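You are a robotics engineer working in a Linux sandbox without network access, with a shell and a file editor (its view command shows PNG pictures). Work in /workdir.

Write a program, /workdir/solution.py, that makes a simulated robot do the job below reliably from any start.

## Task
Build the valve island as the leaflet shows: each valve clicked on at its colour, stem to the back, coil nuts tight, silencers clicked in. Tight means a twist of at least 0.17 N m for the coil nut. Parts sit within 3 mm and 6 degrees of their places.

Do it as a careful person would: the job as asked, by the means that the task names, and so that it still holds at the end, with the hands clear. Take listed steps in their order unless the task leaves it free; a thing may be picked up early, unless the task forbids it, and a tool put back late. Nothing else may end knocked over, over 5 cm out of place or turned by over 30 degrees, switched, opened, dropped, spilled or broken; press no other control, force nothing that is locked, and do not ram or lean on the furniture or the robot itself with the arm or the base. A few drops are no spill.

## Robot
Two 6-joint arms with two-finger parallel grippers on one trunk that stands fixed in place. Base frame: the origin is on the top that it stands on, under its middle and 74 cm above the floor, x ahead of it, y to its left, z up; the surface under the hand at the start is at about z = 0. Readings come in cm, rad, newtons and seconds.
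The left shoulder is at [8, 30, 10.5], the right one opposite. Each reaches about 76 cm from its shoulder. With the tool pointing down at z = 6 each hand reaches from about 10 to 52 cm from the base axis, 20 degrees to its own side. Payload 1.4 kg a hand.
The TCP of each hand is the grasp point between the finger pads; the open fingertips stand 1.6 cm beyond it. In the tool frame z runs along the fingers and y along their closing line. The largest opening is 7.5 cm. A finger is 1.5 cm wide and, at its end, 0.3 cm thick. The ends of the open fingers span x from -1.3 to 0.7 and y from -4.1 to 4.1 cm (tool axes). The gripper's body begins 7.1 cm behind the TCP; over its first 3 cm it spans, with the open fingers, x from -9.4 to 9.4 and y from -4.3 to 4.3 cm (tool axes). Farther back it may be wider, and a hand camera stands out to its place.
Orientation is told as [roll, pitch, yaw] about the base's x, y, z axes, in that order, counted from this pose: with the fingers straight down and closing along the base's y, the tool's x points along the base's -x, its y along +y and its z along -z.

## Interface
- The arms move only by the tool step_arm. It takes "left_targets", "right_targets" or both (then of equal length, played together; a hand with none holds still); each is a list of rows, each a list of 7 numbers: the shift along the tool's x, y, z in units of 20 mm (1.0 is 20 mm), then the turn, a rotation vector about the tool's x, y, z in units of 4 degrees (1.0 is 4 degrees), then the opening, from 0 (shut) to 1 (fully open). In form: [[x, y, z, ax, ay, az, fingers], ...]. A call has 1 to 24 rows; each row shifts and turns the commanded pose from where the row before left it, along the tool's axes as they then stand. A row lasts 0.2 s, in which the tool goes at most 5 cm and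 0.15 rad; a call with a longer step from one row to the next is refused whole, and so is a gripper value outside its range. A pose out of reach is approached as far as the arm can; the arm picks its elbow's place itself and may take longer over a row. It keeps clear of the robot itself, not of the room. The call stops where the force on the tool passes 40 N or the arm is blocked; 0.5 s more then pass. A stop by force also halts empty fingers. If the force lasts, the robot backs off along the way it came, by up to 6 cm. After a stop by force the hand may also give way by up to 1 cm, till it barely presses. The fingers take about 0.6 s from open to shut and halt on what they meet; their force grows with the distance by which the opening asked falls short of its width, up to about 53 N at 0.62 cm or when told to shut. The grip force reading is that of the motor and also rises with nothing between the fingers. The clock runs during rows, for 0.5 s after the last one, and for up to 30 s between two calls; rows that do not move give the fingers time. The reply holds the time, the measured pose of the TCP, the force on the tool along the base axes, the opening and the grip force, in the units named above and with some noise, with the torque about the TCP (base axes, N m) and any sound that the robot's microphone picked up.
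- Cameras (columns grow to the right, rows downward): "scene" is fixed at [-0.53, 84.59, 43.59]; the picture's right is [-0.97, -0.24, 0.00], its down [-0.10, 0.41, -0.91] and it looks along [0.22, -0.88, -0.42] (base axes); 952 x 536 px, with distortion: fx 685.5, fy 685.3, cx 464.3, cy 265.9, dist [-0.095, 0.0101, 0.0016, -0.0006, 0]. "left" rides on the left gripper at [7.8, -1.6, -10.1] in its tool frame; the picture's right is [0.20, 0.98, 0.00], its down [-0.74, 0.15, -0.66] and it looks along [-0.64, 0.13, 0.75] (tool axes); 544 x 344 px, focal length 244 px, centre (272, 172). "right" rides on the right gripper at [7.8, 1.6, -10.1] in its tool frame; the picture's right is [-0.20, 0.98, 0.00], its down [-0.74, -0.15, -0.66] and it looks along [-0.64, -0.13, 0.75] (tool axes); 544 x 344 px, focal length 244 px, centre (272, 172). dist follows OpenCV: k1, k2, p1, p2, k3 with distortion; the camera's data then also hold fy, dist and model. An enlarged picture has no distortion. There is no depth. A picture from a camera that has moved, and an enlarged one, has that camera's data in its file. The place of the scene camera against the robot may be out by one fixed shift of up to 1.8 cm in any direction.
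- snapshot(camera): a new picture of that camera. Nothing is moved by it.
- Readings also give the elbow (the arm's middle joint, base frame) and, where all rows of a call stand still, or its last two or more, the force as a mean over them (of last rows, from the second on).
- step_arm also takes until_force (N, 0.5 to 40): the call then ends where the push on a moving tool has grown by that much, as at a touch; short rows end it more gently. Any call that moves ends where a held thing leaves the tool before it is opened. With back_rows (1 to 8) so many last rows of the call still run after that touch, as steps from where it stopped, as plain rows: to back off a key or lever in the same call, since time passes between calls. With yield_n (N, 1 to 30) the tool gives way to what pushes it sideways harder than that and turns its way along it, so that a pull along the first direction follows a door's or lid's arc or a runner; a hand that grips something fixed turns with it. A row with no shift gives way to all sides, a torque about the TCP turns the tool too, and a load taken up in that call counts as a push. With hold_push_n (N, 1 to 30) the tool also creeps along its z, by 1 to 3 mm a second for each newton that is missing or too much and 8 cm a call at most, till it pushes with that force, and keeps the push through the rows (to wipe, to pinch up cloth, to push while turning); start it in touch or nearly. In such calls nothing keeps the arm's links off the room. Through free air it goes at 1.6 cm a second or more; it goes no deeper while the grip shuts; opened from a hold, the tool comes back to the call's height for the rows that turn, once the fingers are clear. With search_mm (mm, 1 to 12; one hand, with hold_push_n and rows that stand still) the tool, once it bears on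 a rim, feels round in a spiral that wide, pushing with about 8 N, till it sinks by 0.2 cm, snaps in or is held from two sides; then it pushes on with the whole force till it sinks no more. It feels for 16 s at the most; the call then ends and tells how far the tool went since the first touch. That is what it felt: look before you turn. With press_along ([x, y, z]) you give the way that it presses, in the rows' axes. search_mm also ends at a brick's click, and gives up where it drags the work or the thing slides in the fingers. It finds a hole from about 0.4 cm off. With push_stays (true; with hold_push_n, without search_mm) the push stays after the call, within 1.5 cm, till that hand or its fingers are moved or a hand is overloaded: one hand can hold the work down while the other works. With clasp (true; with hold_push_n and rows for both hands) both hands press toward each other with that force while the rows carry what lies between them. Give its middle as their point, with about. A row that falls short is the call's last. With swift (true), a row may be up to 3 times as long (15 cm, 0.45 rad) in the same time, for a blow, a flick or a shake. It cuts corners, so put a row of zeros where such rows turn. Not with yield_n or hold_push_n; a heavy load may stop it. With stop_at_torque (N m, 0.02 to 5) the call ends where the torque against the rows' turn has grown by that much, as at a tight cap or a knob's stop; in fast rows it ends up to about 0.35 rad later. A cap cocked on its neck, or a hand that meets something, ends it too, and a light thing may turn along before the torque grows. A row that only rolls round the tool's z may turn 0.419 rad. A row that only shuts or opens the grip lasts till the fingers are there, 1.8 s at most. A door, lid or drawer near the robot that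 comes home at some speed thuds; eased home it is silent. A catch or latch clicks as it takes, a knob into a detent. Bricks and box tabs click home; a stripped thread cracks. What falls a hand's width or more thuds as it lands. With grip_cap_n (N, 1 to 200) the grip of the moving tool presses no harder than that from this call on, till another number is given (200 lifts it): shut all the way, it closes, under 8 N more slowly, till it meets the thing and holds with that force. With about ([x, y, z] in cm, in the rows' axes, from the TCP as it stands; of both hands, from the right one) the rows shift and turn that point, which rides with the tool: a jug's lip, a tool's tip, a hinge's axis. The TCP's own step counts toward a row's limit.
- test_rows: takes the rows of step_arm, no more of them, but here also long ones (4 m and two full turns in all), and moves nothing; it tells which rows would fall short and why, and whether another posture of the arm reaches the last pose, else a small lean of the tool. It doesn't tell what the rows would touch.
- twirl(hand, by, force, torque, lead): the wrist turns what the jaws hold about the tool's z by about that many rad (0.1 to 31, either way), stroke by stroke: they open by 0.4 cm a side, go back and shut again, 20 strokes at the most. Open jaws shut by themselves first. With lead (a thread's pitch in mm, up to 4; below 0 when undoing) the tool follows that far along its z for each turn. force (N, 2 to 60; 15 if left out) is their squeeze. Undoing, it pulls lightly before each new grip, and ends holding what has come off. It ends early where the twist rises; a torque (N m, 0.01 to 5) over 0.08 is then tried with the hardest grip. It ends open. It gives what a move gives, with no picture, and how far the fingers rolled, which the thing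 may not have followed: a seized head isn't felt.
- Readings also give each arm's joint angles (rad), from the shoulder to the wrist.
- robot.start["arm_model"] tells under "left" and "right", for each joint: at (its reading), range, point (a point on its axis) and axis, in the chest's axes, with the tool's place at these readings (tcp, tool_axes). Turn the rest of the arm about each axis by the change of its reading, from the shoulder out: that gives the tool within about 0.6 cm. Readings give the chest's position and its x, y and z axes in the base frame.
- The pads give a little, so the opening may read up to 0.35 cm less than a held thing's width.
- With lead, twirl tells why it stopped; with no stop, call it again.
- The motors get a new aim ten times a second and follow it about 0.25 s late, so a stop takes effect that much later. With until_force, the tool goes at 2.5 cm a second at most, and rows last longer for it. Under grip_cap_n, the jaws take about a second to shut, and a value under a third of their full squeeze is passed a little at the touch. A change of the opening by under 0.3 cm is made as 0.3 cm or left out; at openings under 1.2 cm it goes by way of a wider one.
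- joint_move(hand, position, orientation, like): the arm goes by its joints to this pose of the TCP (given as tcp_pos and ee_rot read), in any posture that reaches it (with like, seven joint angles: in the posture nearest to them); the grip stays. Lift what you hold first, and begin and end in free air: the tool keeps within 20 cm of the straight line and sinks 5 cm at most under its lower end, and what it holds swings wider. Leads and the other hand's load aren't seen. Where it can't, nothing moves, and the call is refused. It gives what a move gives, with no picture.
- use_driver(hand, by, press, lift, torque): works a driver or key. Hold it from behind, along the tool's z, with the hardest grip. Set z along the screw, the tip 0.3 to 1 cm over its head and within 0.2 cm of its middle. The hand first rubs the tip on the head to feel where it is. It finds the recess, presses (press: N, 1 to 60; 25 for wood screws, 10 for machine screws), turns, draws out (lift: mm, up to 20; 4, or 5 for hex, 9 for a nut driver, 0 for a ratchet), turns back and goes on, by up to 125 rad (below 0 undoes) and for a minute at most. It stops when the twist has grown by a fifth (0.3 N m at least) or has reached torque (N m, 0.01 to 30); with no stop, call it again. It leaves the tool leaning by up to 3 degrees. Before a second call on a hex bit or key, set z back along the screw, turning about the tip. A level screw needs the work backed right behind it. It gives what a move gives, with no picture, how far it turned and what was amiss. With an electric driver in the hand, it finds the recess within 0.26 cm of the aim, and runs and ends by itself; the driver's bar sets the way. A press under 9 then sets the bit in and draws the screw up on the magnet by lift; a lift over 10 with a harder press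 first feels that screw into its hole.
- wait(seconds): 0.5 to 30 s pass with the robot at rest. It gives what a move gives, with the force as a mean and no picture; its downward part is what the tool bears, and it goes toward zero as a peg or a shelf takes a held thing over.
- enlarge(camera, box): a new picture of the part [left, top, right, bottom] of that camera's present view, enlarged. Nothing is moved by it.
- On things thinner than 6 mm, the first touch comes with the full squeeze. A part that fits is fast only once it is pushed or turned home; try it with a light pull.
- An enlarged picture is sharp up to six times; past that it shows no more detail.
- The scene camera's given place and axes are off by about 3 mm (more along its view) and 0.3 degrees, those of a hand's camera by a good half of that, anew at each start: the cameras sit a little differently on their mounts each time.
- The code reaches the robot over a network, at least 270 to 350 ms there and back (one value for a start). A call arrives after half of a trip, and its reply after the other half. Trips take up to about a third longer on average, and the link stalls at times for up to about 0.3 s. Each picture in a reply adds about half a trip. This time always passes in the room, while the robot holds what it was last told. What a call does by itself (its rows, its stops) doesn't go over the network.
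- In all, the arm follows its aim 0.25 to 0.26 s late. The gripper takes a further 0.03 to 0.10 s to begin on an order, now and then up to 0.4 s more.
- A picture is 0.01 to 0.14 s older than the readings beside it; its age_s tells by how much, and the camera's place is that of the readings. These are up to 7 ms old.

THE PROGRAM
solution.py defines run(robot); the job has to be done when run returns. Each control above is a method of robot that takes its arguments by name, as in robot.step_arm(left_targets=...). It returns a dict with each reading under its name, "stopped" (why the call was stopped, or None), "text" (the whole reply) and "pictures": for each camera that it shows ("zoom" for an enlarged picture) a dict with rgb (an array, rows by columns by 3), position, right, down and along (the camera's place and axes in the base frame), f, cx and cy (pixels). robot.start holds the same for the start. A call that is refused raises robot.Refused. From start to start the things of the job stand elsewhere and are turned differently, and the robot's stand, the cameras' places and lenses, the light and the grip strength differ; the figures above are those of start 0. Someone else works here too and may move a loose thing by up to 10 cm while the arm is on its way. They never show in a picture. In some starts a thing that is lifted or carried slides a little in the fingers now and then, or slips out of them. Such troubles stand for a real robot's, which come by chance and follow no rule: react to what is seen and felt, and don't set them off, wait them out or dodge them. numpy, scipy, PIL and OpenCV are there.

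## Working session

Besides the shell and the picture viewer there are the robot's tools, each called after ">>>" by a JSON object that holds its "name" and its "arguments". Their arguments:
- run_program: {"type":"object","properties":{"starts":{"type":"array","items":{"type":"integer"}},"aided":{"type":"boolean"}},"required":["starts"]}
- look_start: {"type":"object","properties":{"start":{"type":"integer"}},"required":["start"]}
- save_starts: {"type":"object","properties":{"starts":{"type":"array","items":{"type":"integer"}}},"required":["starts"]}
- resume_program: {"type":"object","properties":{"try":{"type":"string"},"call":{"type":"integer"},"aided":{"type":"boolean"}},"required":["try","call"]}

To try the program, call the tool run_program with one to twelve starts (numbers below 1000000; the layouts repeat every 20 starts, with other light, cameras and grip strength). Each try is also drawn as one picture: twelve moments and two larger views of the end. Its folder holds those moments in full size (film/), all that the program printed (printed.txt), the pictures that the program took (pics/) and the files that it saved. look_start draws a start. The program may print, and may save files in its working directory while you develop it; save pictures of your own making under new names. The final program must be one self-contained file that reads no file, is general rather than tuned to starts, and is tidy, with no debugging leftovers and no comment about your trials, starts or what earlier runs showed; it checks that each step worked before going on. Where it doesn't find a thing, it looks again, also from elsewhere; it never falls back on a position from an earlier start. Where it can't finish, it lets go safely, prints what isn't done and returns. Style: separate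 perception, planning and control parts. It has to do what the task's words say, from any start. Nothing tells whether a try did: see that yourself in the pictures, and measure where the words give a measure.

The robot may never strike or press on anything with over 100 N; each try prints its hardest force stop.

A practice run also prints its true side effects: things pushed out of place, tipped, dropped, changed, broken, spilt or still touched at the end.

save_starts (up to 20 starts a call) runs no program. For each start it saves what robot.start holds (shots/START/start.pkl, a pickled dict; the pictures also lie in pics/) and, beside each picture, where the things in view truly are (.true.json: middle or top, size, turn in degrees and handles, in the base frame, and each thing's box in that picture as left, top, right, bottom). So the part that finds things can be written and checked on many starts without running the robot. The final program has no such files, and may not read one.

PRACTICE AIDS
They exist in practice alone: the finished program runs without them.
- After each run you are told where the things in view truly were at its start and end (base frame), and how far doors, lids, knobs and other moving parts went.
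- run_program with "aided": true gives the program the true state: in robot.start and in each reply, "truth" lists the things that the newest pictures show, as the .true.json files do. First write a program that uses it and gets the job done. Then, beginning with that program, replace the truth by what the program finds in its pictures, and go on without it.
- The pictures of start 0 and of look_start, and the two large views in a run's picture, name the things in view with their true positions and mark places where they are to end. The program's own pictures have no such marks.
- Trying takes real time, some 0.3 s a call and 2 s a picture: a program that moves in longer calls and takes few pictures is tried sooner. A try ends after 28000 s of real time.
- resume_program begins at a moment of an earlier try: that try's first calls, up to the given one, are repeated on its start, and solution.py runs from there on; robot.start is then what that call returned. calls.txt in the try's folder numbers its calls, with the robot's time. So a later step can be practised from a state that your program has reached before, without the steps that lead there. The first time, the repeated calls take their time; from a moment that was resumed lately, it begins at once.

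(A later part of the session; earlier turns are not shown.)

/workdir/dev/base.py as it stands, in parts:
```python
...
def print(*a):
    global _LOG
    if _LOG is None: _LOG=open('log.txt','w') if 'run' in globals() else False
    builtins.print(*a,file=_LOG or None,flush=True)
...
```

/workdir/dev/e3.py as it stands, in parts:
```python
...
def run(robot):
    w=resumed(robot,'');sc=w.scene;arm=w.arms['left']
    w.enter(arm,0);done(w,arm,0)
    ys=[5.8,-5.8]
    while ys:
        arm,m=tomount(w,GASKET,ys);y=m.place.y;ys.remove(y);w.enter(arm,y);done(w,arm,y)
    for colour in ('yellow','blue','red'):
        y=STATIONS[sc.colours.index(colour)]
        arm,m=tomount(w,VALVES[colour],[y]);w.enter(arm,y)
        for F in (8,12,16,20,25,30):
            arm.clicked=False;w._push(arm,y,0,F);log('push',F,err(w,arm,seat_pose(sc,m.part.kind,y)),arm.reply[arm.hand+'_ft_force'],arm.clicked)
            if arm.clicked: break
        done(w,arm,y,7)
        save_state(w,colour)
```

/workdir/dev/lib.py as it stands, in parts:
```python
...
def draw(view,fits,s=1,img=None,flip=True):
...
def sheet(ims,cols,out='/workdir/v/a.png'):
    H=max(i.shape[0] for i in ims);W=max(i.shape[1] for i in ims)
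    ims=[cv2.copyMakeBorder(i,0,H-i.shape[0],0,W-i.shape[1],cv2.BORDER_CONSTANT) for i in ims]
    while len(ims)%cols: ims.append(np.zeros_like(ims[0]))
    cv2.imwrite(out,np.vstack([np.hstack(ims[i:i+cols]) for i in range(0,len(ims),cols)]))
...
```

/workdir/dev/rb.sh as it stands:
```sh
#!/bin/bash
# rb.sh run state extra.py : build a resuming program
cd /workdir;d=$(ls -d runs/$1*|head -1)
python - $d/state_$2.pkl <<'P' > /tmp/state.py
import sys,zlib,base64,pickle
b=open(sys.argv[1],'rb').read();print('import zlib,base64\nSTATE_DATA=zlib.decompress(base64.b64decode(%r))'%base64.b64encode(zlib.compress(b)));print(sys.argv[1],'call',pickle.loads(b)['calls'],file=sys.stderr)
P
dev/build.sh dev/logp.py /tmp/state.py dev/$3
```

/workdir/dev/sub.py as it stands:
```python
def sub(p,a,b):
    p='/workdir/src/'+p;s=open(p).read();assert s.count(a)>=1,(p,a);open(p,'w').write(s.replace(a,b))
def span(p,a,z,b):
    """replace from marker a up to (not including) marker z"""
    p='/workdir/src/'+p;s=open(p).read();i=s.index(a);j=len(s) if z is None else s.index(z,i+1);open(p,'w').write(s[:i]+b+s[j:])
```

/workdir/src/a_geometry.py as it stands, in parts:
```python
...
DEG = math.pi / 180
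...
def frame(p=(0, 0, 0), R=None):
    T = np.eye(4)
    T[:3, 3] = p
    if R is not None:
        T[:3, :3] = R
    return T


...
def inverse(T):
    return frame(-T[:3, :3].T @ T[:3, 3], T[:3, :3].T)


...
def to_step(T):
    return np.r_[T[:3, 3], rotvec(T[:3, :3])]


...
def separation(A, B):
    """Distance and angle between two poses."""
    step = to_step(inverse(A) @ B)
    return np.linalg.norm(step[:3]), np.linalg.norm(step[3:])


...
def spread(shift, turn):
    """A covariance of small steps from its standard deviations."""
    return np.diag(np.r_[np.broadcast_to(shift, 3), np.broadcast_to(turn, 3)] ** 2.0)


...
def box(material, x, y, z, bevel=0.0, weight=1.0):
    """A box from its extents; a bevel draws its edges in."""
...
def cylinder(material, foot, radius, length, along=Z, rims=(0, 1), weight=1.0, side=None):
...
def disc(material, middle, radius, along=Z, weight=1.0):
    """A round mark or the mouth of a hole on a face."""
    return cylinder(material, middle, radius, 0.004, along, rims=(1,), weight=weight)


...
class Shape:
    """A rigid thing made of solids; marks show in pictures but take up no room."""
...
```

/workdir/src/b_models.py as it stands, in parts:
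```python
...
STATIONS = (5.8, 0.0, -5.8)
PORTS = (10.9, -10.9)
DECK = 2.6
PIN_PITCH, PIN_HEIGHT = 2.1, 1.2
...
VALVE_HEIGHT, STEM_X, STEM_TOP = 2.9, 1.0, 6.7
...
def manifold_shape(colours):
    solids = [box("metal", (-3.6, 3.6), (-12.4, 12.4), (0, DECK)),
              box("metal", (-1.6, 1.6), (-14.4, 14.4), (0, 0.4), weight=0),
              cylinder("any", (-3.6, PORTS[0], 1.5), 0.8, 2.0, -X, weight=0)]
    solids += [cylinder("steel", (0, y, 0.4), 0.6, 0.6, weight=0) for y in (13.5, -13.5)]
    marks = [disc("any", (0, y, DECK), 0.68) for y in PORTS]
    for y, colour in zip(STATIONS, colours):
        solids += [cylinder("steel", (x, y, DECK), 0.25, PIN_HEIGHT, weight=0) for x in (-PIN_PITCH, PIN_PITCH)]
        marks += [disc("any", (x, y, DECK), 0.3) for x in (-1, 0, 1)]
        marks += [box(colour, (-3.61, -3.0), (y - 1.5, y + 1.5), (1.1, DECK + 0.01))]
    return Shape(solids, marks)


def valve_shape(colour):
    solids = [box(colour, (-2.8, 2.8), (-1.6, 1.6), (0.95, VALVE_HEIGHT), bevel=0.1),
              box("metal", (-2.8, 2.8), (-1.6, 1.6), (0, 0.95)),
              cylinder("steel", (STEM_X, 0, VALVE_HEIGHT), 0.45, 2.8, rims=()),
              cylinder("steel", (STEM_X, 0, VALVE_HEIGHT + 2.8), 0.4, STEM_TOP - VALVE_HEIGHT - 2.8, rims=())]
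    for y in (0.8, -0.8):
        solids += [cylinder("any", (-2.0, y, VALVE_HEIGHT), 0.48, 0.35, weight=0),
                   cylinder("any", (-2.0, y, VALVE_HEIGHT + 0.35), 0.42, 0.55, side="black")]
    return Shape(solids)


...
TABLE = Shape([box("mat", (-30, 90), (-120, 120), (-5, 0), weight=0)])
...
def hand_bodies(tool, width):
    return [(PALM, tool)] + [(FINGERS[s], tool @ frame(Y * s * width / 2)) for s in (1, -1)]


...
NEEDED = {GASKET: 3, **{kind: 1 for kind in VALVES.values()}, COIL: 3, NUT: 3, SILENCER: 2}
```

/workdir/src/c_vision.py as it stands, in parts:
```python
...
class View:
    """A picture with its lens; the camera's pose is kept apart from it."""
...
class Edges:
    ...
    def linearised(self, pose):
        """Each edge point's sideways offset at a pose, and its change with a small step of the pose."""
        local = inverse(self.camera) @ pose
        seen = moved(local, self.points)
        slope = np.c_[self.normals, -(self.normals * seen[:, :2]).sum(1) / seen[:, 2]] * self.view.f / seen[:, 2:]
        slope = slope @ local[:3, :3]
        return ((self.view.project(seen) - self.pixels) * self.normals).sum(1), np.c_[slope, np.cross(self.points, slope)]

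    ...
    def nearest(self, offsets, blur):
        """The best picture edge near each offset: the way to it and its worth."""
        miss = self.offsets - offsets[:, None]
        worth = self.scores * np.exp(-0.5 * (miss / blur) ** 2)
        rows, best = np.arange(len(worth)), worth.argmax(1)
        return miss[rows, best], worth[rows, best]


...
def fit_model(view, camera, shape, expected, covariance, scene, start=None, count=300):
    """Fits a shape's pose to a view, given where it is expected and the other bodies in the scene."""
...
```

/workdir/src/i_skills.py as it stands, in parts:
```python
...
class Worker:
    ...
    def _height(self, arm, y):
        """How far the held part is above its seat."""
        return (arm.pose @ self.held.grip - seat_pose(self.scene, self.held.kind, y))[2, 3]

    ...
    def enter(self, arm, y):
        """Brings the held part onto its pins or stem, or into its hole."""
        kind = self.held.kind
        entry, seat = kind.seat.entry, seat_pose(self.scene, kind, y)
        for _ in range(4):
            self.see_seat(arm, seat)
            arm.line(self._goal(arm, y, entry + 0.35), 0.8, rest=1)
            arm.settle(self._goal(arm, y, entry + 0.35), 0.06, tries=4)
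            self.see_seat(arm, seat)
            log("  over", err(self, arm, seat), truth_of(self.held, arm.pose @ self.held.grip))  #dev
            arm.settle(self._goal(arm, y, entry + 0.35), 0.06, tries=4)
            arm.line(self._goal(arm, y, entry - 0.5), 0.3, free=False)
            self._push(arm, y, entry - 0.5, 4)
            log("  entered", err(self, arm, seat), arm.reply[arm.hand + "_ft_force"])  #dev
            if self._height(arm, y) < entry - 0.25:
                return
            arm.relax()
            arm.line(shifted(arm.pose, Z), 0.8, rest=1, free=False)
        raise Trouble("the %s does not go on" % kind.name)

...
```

>>> {"name": "resume_program", "arguments": {"try": "014_start10", "call": 54, "aided": true}}

```text
start 10: the program crashed; ended at 315 s after 100 calls; force stops 0; side effects: island yellow is still touched; picture: runs/017_start10/film.png
truly, at the start (base frame, cm): black gasket middle [43.2, 18.8, 1.6], turned -90.0 degrees; solenoid coil middle [11.4, -9.3, 1.4], turned -30.0 degrees; black gasket middle [43.2, 12.8, 1.6], turned -90.0 degrees; solenoid coil middle [30.1, -11.6, 1.4], turned 71.0 degrees; black gasket middle [43.2, 6.8, 1.6], turned -90.0 degrees; solenoid coil middle [36.2, -5.1, 1.4], turned 145.0 degrees; red valve middle [33.1, 7.1, 1.6], turned 32.0 degrees; coil nut middle [17.2, 10.6, 0.7], turned 7.0 degrees; yellow valve middle [26.0, 27.3, 3.4], turned -64.0 degrees; coil nut middle [36.5, 22.5, 0.7], turned -172.0 degrees; blue valve middle [34.2, 15.8, 3.4], turned -81.0 degrees; coil nut middle [34.6, 29.4, 0.7], turned 117.0 degrees; silencer middle [43.2, 0.8, 2.9], turned -90.0 degrees; silencer middle [37.6, -14.6, 0.9], turned -110.0 degrees; new element middle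 [20.7, -29.0, 1.7], turned -90.0 degrees; filter bowl middle [20.7, -42.0, 8.2], turned -90.0 degrees
truly, at the end (base frame, cm): black gasket middle [24.2, 13.6, 2.8], turned -90.0 degrees; solenoid coil middle [11.4, -9.3, 1.4], turned -30.0 degrees; black gasket middle [24.2, 2.0, 2.8], turned -90.0 degrees; solenoid coil middle [30.1, -11.6, 1.4], turned 71.0 degrees; black gasket middle [24.2, 7.8, 2.8], turned -90.0 degrees; solenoid coil middle [36.2, -5.1, 1.4], turned 145.0 degrees; red valve middle [33.1, 7.1, 1.6], turned 32.0 degrees; coil nut middle [17.2, 10.6, 0.7], turned 7.0 degrees; yellow valve middle [24.3, 7.7, 7.7], turned -90.0 degrees; coil nut middle [36.5, 22.5, 0.7], turned -172.0 degrees; blue valve middle [34.2, 15.8, 3.4], turned -81.0 degrees; silencer middle [43.2, 0.8, 2.9], turned -90.0 degrees; silencer middle [37.6, -14.6, 0.9], turned -110.0 degrees; baffle nut middle [20.7, -42.0, 9.4], turned -90.0 degrees; filter bowl middle [20.7, -42.0, 8.2], turned -90.0 degrees; bowl guard middle [20.7, -42.0, 7.7], turned -90.0 degrees
Traceback (most recent call last):
  File "solution.py", line 2081, in run
    arm,m=tomount(w,VALVES[colour],[y]);w.enter(arm,y)
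                                        ~~~~~~~^^^^^^^
  File "solution.py", line 1977, in enter
    raise Trouble("the %s does not go on" % kind.name)
<run_path>.Trouble: the yellow valve does not go on
```

```bash
cd /workdir/runs/017*; grep -v '  grip q 0.[89]' log.txt | tail -n +12| cut -c1-190; cat printed.txt | tail -3
```

```text
[212 c93 p27]   width 2.92 11.3
[223 c100 p30]   over [ 0.02 -0.08  1.55 -0.25 -0.41 -0.15] TRUTH [24.2, 13.6, 4.3] yaw -90.0 tilt 0 err [0.07 0.05 0.05]
[230 c103 p30]   entered [-0.09  0.09  0.3   0.24  0.4   0.11] [-0.3, -1.9, 2.8]
[236 c107 p31] mounted gasket q 0.92 [-0.02  0.03 -0.   -0.11 -0.19  0.32] TRUTH [24.2, 13.6, 2.8] yaw -90.0 tilt 0 err [0.04 0.11 0.  ]
[240 c109 p32] take yellow valve left shift [-0.18  0.14  0.01] q 0.76 TRUTH [26.0, 27.3, 3.4] yaw -64.0 tilt 0 err [-0.1   0.24 -0.04]
[246 c111 p32]   at grasp [ 0.04 -0.01 -0.04]
[247 c112 p32]   width 3.16 53.1
[251 c114 p33]   grip q 0.77 share 0.98 [ 0.08  0.12 -0.02 -0.45 -0.29 -0.36]
[255 c116 p34]   grip q 0.78 share 0.98 [ 0.01  0.01  0.01 -0.05 -0.39  0.05]
[264 c122 p35]   over [-0.05  0.04  1.02  0.2  -0.31 -0.42] TRUTH [24.2, 7.9, 7.2] yaw -90.0 tilt 1 err [0.01 0.04 0.17]
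[270 c125 p35]   entered [ 0.08 -0.01  0.63  0.03 -0.43 -0.2 ] [-0.3, -1.2, 7.1]
[277 c131 p37]   over [-0.03 -0.    1.22  0.05 -0.12 -0.39] TRUTH [24.2, 7.8, 7.4] yaw -90.0 tilt 1 err [0.04 0.11 0.17]
[282 c133 p37]   entered [ 0.02 -0.05  0.61  0.06 -0.12 -0.17] [0.0, -0.9, 7.1]
[286 c136 p38]   grip q 0.78 share 0.98 [-0.    0.   -0.   -0.03 -0.01 -0.01]
[288 c138 p39]   over [ 0.01  0.07  1.29  0.05 -0.11 -0.18] TRUTH [24.3, 7.9, 7.5] yaw -90.0 tilt 1 err [-0.02  0.08  0.14]
[294 c141 p39]   entered [-0.01  0.03  0.6   0.17  0.12 -0.06] [0.6, 0.5, 9.4]
[298 c144 p40]   grip q 0.78 share 0.98 [-0.    0.01 -0.   -0.05 -0.03 -0.02]
[300 c146 p41]   over [-0.09  0.02  1.09 -0.   -0.02 -0.09] TRUTH [24.2, 7.9, 7.3] yaw -90.0 tilt 1 err [-0.02  0.03  0.14]
[311 c152 p41]   entered [ 0.03 -0.    0.61  0.11 -0.02  0.02] [0.7, -0.6, 7.6]
  File "solution.py", line 1977, in enter
    raise Trouble("the %s does not go on" % kind.name)
<run_path>.Trouble: the yellow valve does not go on
```

```bash
cd /workdir/dev; cat > tune.py <<'E'
from lib import *
def records(pattern):
    out=[]
    for f in sorted(glob.glob('/workdir/runs/'+pattern+'/fits.pkl')):
        with open(f,'rb') as h:
            while True:
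                try: r=pickle.load(h)
                except EOFError: break
                r['run']=f.split('/')[-2][:3];out.append(r)
    return out
K={k.name:k for k in NEEDED}
def prep(r):
    if 'view' not in r:
        r['view']=View({**r['pic'],'rgb':cv2.imdecode(r['pic']['rgb'],1)},r['balance'])
        r['others']=hand_bodies(r['tool'],r['width'])+[(K[n].shape,T) for n,T in r['parts'] if not(n==r['name'] and separation(T,r['pose'])[0]<1.5)]+[(TABLE,np.eye(4))]
        if r['name']!='manifold': r['others'].append((manifold_shape(r['colours']),r['manifold']))
    return r
def refit(r,shape,sd=.15,count=400):
    prep(r);return fit_model(r['view'],r['camera'],shape,r['pose'],spread(sd,1*DEG),r['others'],count=count)
def score(R,make,p):
    s=[]
    for r in R:
        f=refit(r,make(r,**p));e=f.edges
        s.append((e.nearest(e.linearised(f.pose)[0],1.2)[1]*e.weights).sum()/e.weights.sum())
    return np.mean(s)
def scan(R,make,p,keys,steps=(-.1,-.05,0,.05,.1)):
    for k in keys:
        v=[score(R,make,p|{k:p[k]+d}) for d in steps];p[k]=round(p[k]+steps[int(np.argmax(v))],3);print(k,np.array(v),'->',p[k],flush=True)
    return p
def picture(r,fits,s=2,crop=True):
    im=draw(r['view'],fits,s)
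    if crop:
        px=(r['view'].size-np.vstack([f.edges.pixels for f in fits]))*s;a=np.maximum(px.min(0)-40,0).astype(int);b=(px.max(0)+40).astype(int);im=im[a[1]:b[1],a[0]:b[0]].copy()
    return im
E
python - <<'E'
from tune import *
R=[r for r in records('017*') if 'valve' in r['name']]
sheet([picture(r,[refit(r,K[r['name']].shape)],3) for r in (R[0],R[1],R[3])],3)
E
```

```text
(no output)
```

View /workdir/v/a.png

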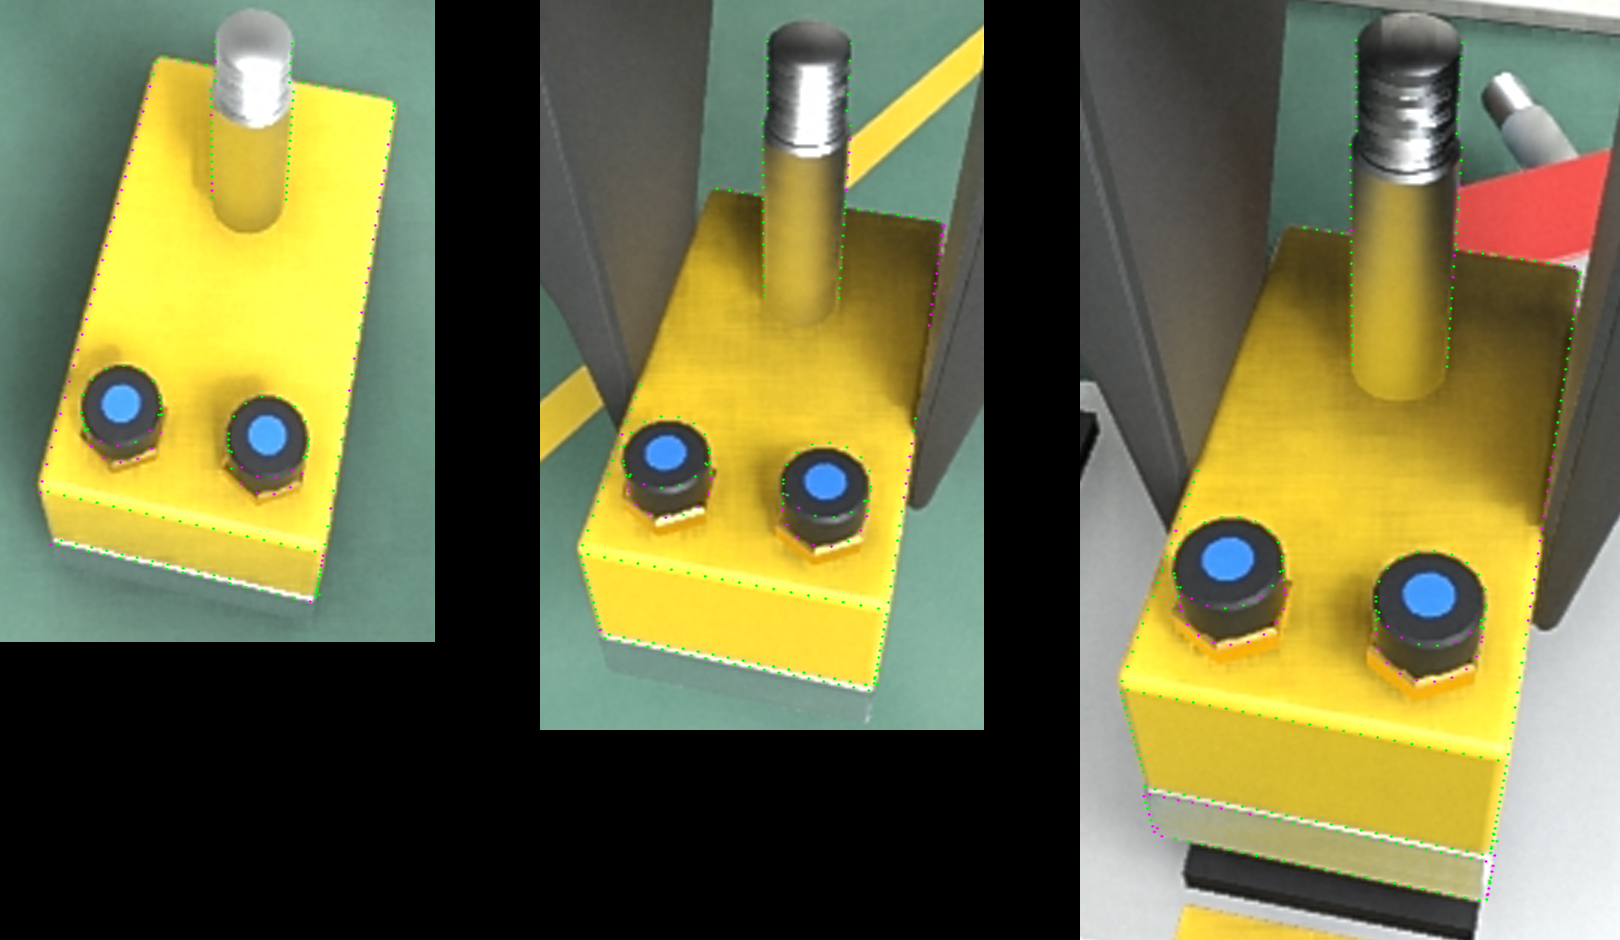

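```bash
cd /workdir/dev; cat > t1.py <<'E'
from tune import *
A=records('017*')
def valve(r,bev,base,top,sx,kx,ky,kh,kr,sh,st):
    c=r['name'].split()[0]
    solids = [box(c, (-2.8, 2.8), (-1.6, 1.6), (base, top), bevel=bev),box("metal", (-2.8, 2.8), (-1.6, 1.6), (0, base),bevel=bev),
              cylinder("steel", (sx, 0, top), 0.45, sh-top, rims=()),cylinder("steel", (sx, 0, sh), 0.4, st-sh, rims=(1,))]
    for y in (ky, -ky):
        solids += [cylinder("any", (kx, y, top), 0.48, 0.35, weight=0),cylinder("any", (kx, y, top + 0.35), kr, kh-top-.35, side="black",rims=(1,))]
    return Shape(solids)
R=[r for r in A if 'valve' in r['name']][:4]
p=dict(bev=.05,base=.95,top=2.9,sx=1.,kx=-2.,ky=.8,kh=3.8,kr=.42,sh=5.7,st=6.7)
p=scan(R,valve,p,['top','base','kh','kx','sx','st','top','kh']);p=scan(R,valve,p,['bev','kr','ky'],(-.04,-.02,0,.02,.04))
for r in R: print(to_step(inverse(r['pose'])@refit(r,valve(r,**p)).pose)*(1,1,1,57,57,57))
def man(r,hw,hl,port,pr,tx,tw,tz,hr):
    solids = [box("metal", (-hw, hw), (-hl, hl), (0, DECK)),box("metal", (-1.6, 1.6), (-14.4, 14.4), (0, 0.4), weight=0),cylinder("any", (-3.6, PORTS[0], 1.5), 0.8, 2.0, -X, weight=0)]
    marks = [disc("any", (0, y, DECK), pr) for y in (port,-port)]
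    for y, colour in zip(STATIONS, r['colours']):
        solids += [cylinder("steel", (x, y, DECK), 0.25, PIN_HEIGHT, weight=0) for x in (-PIN_PITCH, PIN_PITCH)]
        marks += [disc("any", (x, y, DECK), hr) for x in (-1, 0, 1)]
        marks += [box(colour, (-hw-.01, tx), (y - tw, y + tw), (tz, DECK + 0.01))]
    return Shape(solids, marks)
R=[r for r in A if r['name']=='manifold'][:10:2]
p=dict(hw=3.6,hl=12.4,port=10.9,pr=.68,tx=-3.,tw=1.5,tz=1.2,hr=.3)
p=scan(R,man,p,['hw','hl','port','pr','tx','tw','tz'],(-.06,-.03,0,.03,.06))
E
time python t1.py
```

```text
top [0.683 0.709 0.714 0.714 0.7  ] -> 2.9
base [0.687 0.696 0.714 0.731 0.743] -> 1.05
kh [0.739 0.744 0.743 0.731 0.717] -> 3.75
kx [0.707 0.732 0.744 0.732 0.699] -> -2.0
sx [0.747 0.749 0.744 0.735 0.73 ] -> 0.95
st [0.75  0.756 0.749 0.739 0.734] -> 6.65
top [0.709 0.751 0.756 0.757 0.751] -> 2.95
kh [0.752 0.763 0.757 0.753 0.741] -> 3.7
bev [0.753 0.76  0.763 0.751 0.734] -> 0.05
kr [0.722 0.748 0.763 0.763 0.736] -> 0.42
ky [0.73  0.752 0.763 0.757 0.737] -> 0.8
[ 0.035  0.029 -0.102  0.323  0.21   0.043]
[-0.002 -0.007 -0.094 -0.127  0.615 -0.228]
[-0.012 -0.008 -0.087 -0.212  1.224 -0.147]
[-0.016  0.009 -0.082 -0.005  1.353  0.005]
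hw [0.69  0.761 0.818 0.813 0.754] -> 3.6
hl [0.81  0.816 0.818 0.818 0.82 ] -> 12.46
port [0.824 0.824 0.82  0.813 0.81 ] -> 10.87
pr [0.835 0.838 0.824 0.806 0.793] -> 0.65
tx [0.737 0.783 0.838 0.816 0.749] -> -3.0
tw [0.761 0.779 0.838 0.804 0.772] -> 1.5
tz [0.866 0.852 0.838 0.831 0.828] -> 1.14
real	0m10.353s
user	0m19.812s
sys	0m0.364s
```

```bash
cd /workdir/dev; python - <<'E'
from sub import *
sub('b_models.py','PORTS = (10.9, -10.9)','PORTS = (10.85, -10.85)')
sub('b_models.py','DECK), 0.68)','DECK), 0.65)')
sub('b_models.py','(0.95, VALVE_HEIGHT), bevel=0.1)','(1.1, VALVE_HEIGHT), bevel=0.05)')
sub('b_models.py','(0, 0.95)),','(0, 1.1), bevel=0.05),')
sub('b_models.py','0.42, 0.55, side="black")','0.42, 0.45, side="black", rims=(1,))')
sub('i_skills.py','if self._height(arm, y) < entry - 0.25:','if self._height(arm, y) < entry - 0.25 or kind.seat.push:')
E
sed -i "s/    for colour in ('yellow','blue','red'):/    save_state(w,'gaskets')\n&/" e3.py; ./rb.sh 014 hover e3.py
```

```text
runs/014_start10/state_hover.pkl call 54
```

>>> {"name": "resume_program", "arguments": {"try": "014_start10", "call": 54, "aided": true}}

```text
start 10: the program ran to its end; ended at 467 s after 162 calls; force stops 0; side effects: none; picture: runs/018_start10/film.png
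truly, at the start (base frame, cm): black gasket middle [43.2, 18.8, 1.6], turned -90.0 degrees; solenoid coil middle [11.4, -9.3, 1.4], turned -30.0 degrees; black gasket middle [43.2, 12.8, 1.6], turned -90.0 degrees; solenoid coil middle [30.1, -11.6, 1.4], turned 71.0 degrees; black gasket middle [43.2, 6.8, 1.6], turned -90.0 degrees; solenoid coil middle [36.2, -5.1, 1.4], turned 145.0 degrees; red valve middle [33.1, 7.1, 1.6], turned 32.0 degrees; coil nut middle [17.2, 10.6, 0.7], turned 7.0 degrees; yellow valve middle [26.0, 27.3, 3.4], turned -64.0 degrees; coil nut middle [36.5, 22.5, 0.7], turned -172.0 degrees; blue valve middle [34.2, 15.8, 3.4], turned -81.0 degrees; coil nut middle [34.6, 29.4, 0.7], turned 117.0 degrees; silencer middle [43.2, 0.8, 2.9], turned -90.0 degrees; silencer middle [37.6, -14.6, 0.9], turned -110.0 degrees; new element middle [20.7, -29.0, 1.7], turned -90.0 degrees; filter bowl middle [20.7, -42.0, 8.2], turned -90.0 degrees
truly, at the end (base frame, cm): black gasket middle [24.2, 2.0, 2.8], turned -90.0 degrees; solenoid coil middle [11.4, -9.3, 1.4], turned -30.0 degrees; black gasket middle [24.2, 13.6, 2.8], turned -90.0 degrees; solenoid coil middle [30.1, -11.6, 1.4], turned 71.0 degrees; black gasket middle [24.2, 7.8, 2.8], turned -90.0 degrees; solenoid coil middle [36.2, -5.1, 1.4], turned 145.0 degrees; red valve middle [24.2, 13.6, 6.4], turned -90.0 degrees; coil nut middle [17.2, 10.6, 0.7], turned 7.0 degrees; yellow valve middle [24.2, 7.8, 6.4], turned -90.0 degrees; blue valve middle [24.2, 2.0, 6.4], turned -90.0 degrees; silencer middle [43.2, 0.8, 2.9], turned -90.0 degrees; silencer middle [37.6, -14.6, 0.9], turned -110.0 degrees; filter bowl middle [20.7, -42.0, 8.2], turned -90.0 degrees; bowl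 guard middle [20.7, -42.0, 7.7], turned -90.0 degrees; clogged element middle [20.7, -42.0, 6.9], turned -90.0 degrees; swirl ring middle [20.7, -42.0, 4.8], turned -90.0 degrees
```

```bash
cd /workdir/runs/018*; grep -v '  grip q 0.[89]' log.txt | tail -n +15| cut -c1-170; cat printed.txt | tail -3
```

```text
[230 c102 p30]   entered [-0.08  0.12  0.18  0.4   0.14 -0.07] [0.4, -2.1, 3.1]
[236 c106 p31] mounted gasket q 0.95 [-0.02  0.02  0.06 -0.79  0.14  0.03] TRUTH [24.2, 2.0, 2.8] yaw -90.0 tilt 0 err [0.11 0.13 0.  ]
[236 c106 p31] STATE gaskets
[241 c108 p32] take yellow valve left shift [-0.15  0.11  0.01] q 0.82 TRUTH [26.0, 27.3, 3.4] yaw -64.0 tilt 0 err [-0.05  0.23 -0.05]
[246 c110 p32]   at grasp [-0.11 -0.01  0.02]
[248 c111 p32]   width 3.16 53.0
[265 c121 p35]   over [ 0.07  0.06  1.02  0.39  0.05 -0.29] TRUTH [24.3, 7.9, 7.2] yaw -90.0 tilt 1 err [0.05 0.06 0.17]
[274 c126 p35]   entered [ 0.01  0.04  0.61  0.1   0.05 -0.3 ] [2.4, -2.1, 8.8]
[276 c127 p35] push 8 [-0.03  0.03  0.43  0.05 -0.17 -0.36] [1.0, 0.0, 13.7] False
[278 c128 p35] push 12 [-0.05  0.06  0.37  0.05 -0.17 -0.3 ] [1.6, -0.8, 16.8] False
[280 c129 p35]    TEXT heard: snap
[280 c129 p35] push 16 [-0.03  0.1  -0.04 -0.01 -0.29 -0.3 ] [0.0, 1.2, 17.4] False
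[282 c130 p35] push 20 [-0.08  0.08 -0.07 -0.01 -0.17 -0.36] [-0.2, -0.2, 19.9] False
[284 c131 p35] push 25 [-0.11  0.08 -0.14  0.11 -0.06 -0.35] [0.3, -0.4, 24.7] False
[286 c132 p35] push 30 [-0.23  0.28 -0.5   0.68  0.45 -0.23] [-0.3, -0.2, 28.9] False
[293 c136 p36] mounted yellow valve q 0.89 [-0.04  0.01  0.15 -0.53  0.07 -0.21] TRUTH [24.2, 7.8, 6.4] yaw -90.0 tilt 0 err [ 0.07  0.13 -0.05]
[293 c136 p36] STATE yellow
[297 c138 p37] take blue valve left shift [ 0.09  0.12 -0.02] q 0.90 TRUTH [34.2, 15.8, 3.4] yaw -81.0 tilt 0 err [ 0.11  0.25 -0.07]
[304 c141 p37]   at grasp [-0.09 -0.02  0.08]
[305 c142 p37]   width 3.16 53.4
[321 c151 p40]   over [-0.01  0.01  1.03  0.25 -0.01 -0.08] TRUTH [24.2, 2.0, 7.2] yaw -90.0 tilt 1 err [0.09 0.12 0.18]
[326 c153 p40]   entered [-0.02 -0.01  0.59  0.08 -0.01 -0.08] [-0.1, 0.5, 8.8]
[328 c154 p40] push 8 [ 0.03 -0.    0.4   0.08 -0.01  0.06] [1.5, -2.8, 13.2] False
[329 c155 p40] push 12 [ 0.04  0.03  0.3   0.08 -0.01  0.06] [1.0, 0.0, 17.0] False
[331 c156 p40]    TEXT heard: snap
[331 c156 p40] push 16 [-0.01  0.06 -0.08  0.08 -0.01  0.06] [0.8, -1.2, 19.1] False
[333 c157 p40] push 20 [-0.01  0.09 -0.12  0.13 -0.01  0.06] [-0.6, -0.1, 22.6] False
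[335 c158 p40] push 25 [-0.07  0.11 -0.31  0.42  0.22 -0.1 ] [-1.2, 1.0, 24.9] False
[337 c159 p40] push 30 [-0.23  0.25 -0.66  0.99  0.61 -0.09] [-0.3, 0.0, 29.0] False
[343 c163 p41] mounted blue valve q 0.91 [-0.05 -0.04  0.17 -0.32  0.3   0.1 ] TRUTH [24.2, 2.0, 6.4] yaw -90.0 tilt 0 err [ 0.1   0.12 -0.05]
[343 c163 p41] STATE blue
[349 c165 p42] take red valve left shift [ 0.08 -0.04 -0.01] q 0.69 TRUTH [33.1, 7.1, 1.6] yaw 32.0 tilt 90 err [0.14 0.18 0.04]
[353 c167 p42]   at grasp [ 0.03 -0.02  0.1 ]
[355 c168 p42]   width 5.57 53.2
[358 c170 p43]   grip q 0.76 share 0.99 [ 0.23  0.13  0.27 -0.42  8.12  0.56]
[376 c176 p44] take red valve left shift [-0.52  0.41 -0.01] q 0.66 TRUTH [21.3, 29.2, 1.6] yaw 90.0 tilt 90 err [-0.35 -0.02 -0.02]
[381 c178 p44]   at grasp [-0.05  0.04 -0.04]
[383 c179 p44]   width 5.57 52.5
[386 c181 p45]   grip q 0.64 share 0.99 [ 0.1   0.16 -0.34  0.79 -0.97  0.74]
[411 c188 p46] take red valve left shift [ 0.57 -0.51  0.03] q 0.80 TRUTH [33.7, 16.3, 3.4] yaw 151.0 tilt 0 err [ 0.37  0.1  -0.02]
[419 c191 p46]   at grasp [-0.07  0.   -0.19]
[420 c192 p46]   width 3.14 53.2
[436 c200 p49]   over [ 0.02 -0.15  1.2  -0.19 -0.24  0.02] TRUTH [24.2, 13.5, 7.4] yaw -90.0 tilt 0 err [0.06 0.08 0.15]
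[447 c206 p49]   entered [-0.02  0.05  0.66 -0.09 -0.13  0.02] [1.1, -0.1, 9.2]
[449 c207 p49] push 8 [ 0.01  0.03  0.4  -0.14 -0.24  0.13] [0.8, -0.5, 14.6] False
[451 c208 p49] push 12 [ 0.02  0.04  0.33 -0.2  -0.12  0.13] [-0.6, -0.3, 17.9] False
[453 c209 p49]    TEXT heard: snap
[453 c209 p49] push 16 [ 0.    0.04 -0.03  0.03 -0.07  0.13] [0.2, -0.4, 18.6] False
[455 c210 p49] push 20 [-0.02  0.03 -0.05  0.03  0.04  0.07] [1.1, -0.7, 21.9] False
[456 c211 p49] push 25 [-0.19  0.16 -0.25  0.32  0.38  0.14] [0.8, 0.4, 26.4] False
[458 c212 p49] push 30 [-0.24  0.24 -0.46  0.61  0.78  0.14] [0.1, -0.3, 29.7] False
[466 c216 p50] mounted red valve q 0.90 [-0.05  0.02  0.13 -0.58  0.14  0.06] TRUTH [24.2, 13.6, 6.4] yaw -90.0 tilt 0 err [ 0.04  0.12 -0.05]
[466 c216 p50] STATE red
```

```bash
cd /workdir/dev; cat > t1.py <<'E'
from tune import *
A=records('018*')
def valve(r,bev,base,top,sx,kx,ky,kh,kr,sh,st):
    c=r['name'].split()[0]
    solids = [box(c, (-2.8, 2.8), (-1.6, 1.6), (base, top), bevel=bev),box("metal", (-2.8, 2.8), (-1.6, 1.6), (0, base),bevel=bev),
              cylinder("steel", (sx, 0, top), 0.45, sh-top, rims=()),cylinder("steel", (sx, 0, sh), 0.4, st-sh, rims=(1,))]
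    for y in (ky, -ky):
        solids += [cylinder("any", (kx, y, top), 0.48, 0.35, weight=0),cylinder("any", (kx, y, top + 0.35), kr, kh-top-.35, side="black",rims=(1,))]
    return Shape(solids)
R=[r for r in A if 'valve' in r['name'] and r['n'] in (33,36,37,40,41,42,43,44,45,47,50)]
for r in R: r['pose']=r['pose']@frame(-Z*.12)
p=dict(bev=.05,base=1.2,top=3.0,sx=1.,kx=-2.,ky=.8,kh=3.8,kr=.42,sh=5.7,st=6.7)
p=scan(R,valve,p,['top','base','kh','kx','sx','st','sh','top','base','kh','st'])
for r in R:
    f=refit(r,valve(r,**p));T=inverse(r['manifold'])@f.pose
    print(r['n'],'%.2f'%f.quality,to_step(T)*(1,1,1,57,57,57) if r['n'] in (36,41,50) else '')
sheet([picture(r,[refit(r,valve(r,**p))],2) for r in R if r['n'] in (36,42,43,44,45,50)],3)
E
time python t1.py
```

```text
top [0.659 0.68  0.692 0.686 0.69 ] -> 3.0
base [0.71  0.706 0.692 0.664 0.644] -> 1.1
kh [0.704 0.712 0.71  0.708 0.699] -> 3.75
kx [0.678 0.699 0.712 0.692 0.672] -> -2.0
sx [0.698 0.712 0.712 0.695 0.677] -> 1.0
st [0.713 0.715 0.712 0.704 0.701] -> 6.65
sh [0.714 0.714 0.715 0.713 0.714] -> 5.7
top [0.684 0.7   0.715 0.713 0.714] -> 3.0
base [0.757 0.724 0.715 0.704 0.684] -> 1.0
kh [0.752 0.754 0.757 0.751 0.74 ] -> 3.75
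st [0.741 0.754 0.757 0.752 0.745] -> 6.65
33 0.78 
36 0.82 [ 0.007  0.007  3.02  -0.57   0.126 -0.202]
37 0.78 
40 0.79 
41 0.84 [-0.012 -5.847  3.065 -0.527  0.462  0.109]
42 0.85 
43 0.70 
44 0.73 
45 0.69 
47 0.78 
50 0.84 [-0.006  5.815  3.037 -0.655  0.218  0.06 ]
real	0m15.200s
user	0m28.963s
sys	0m0.699s
```

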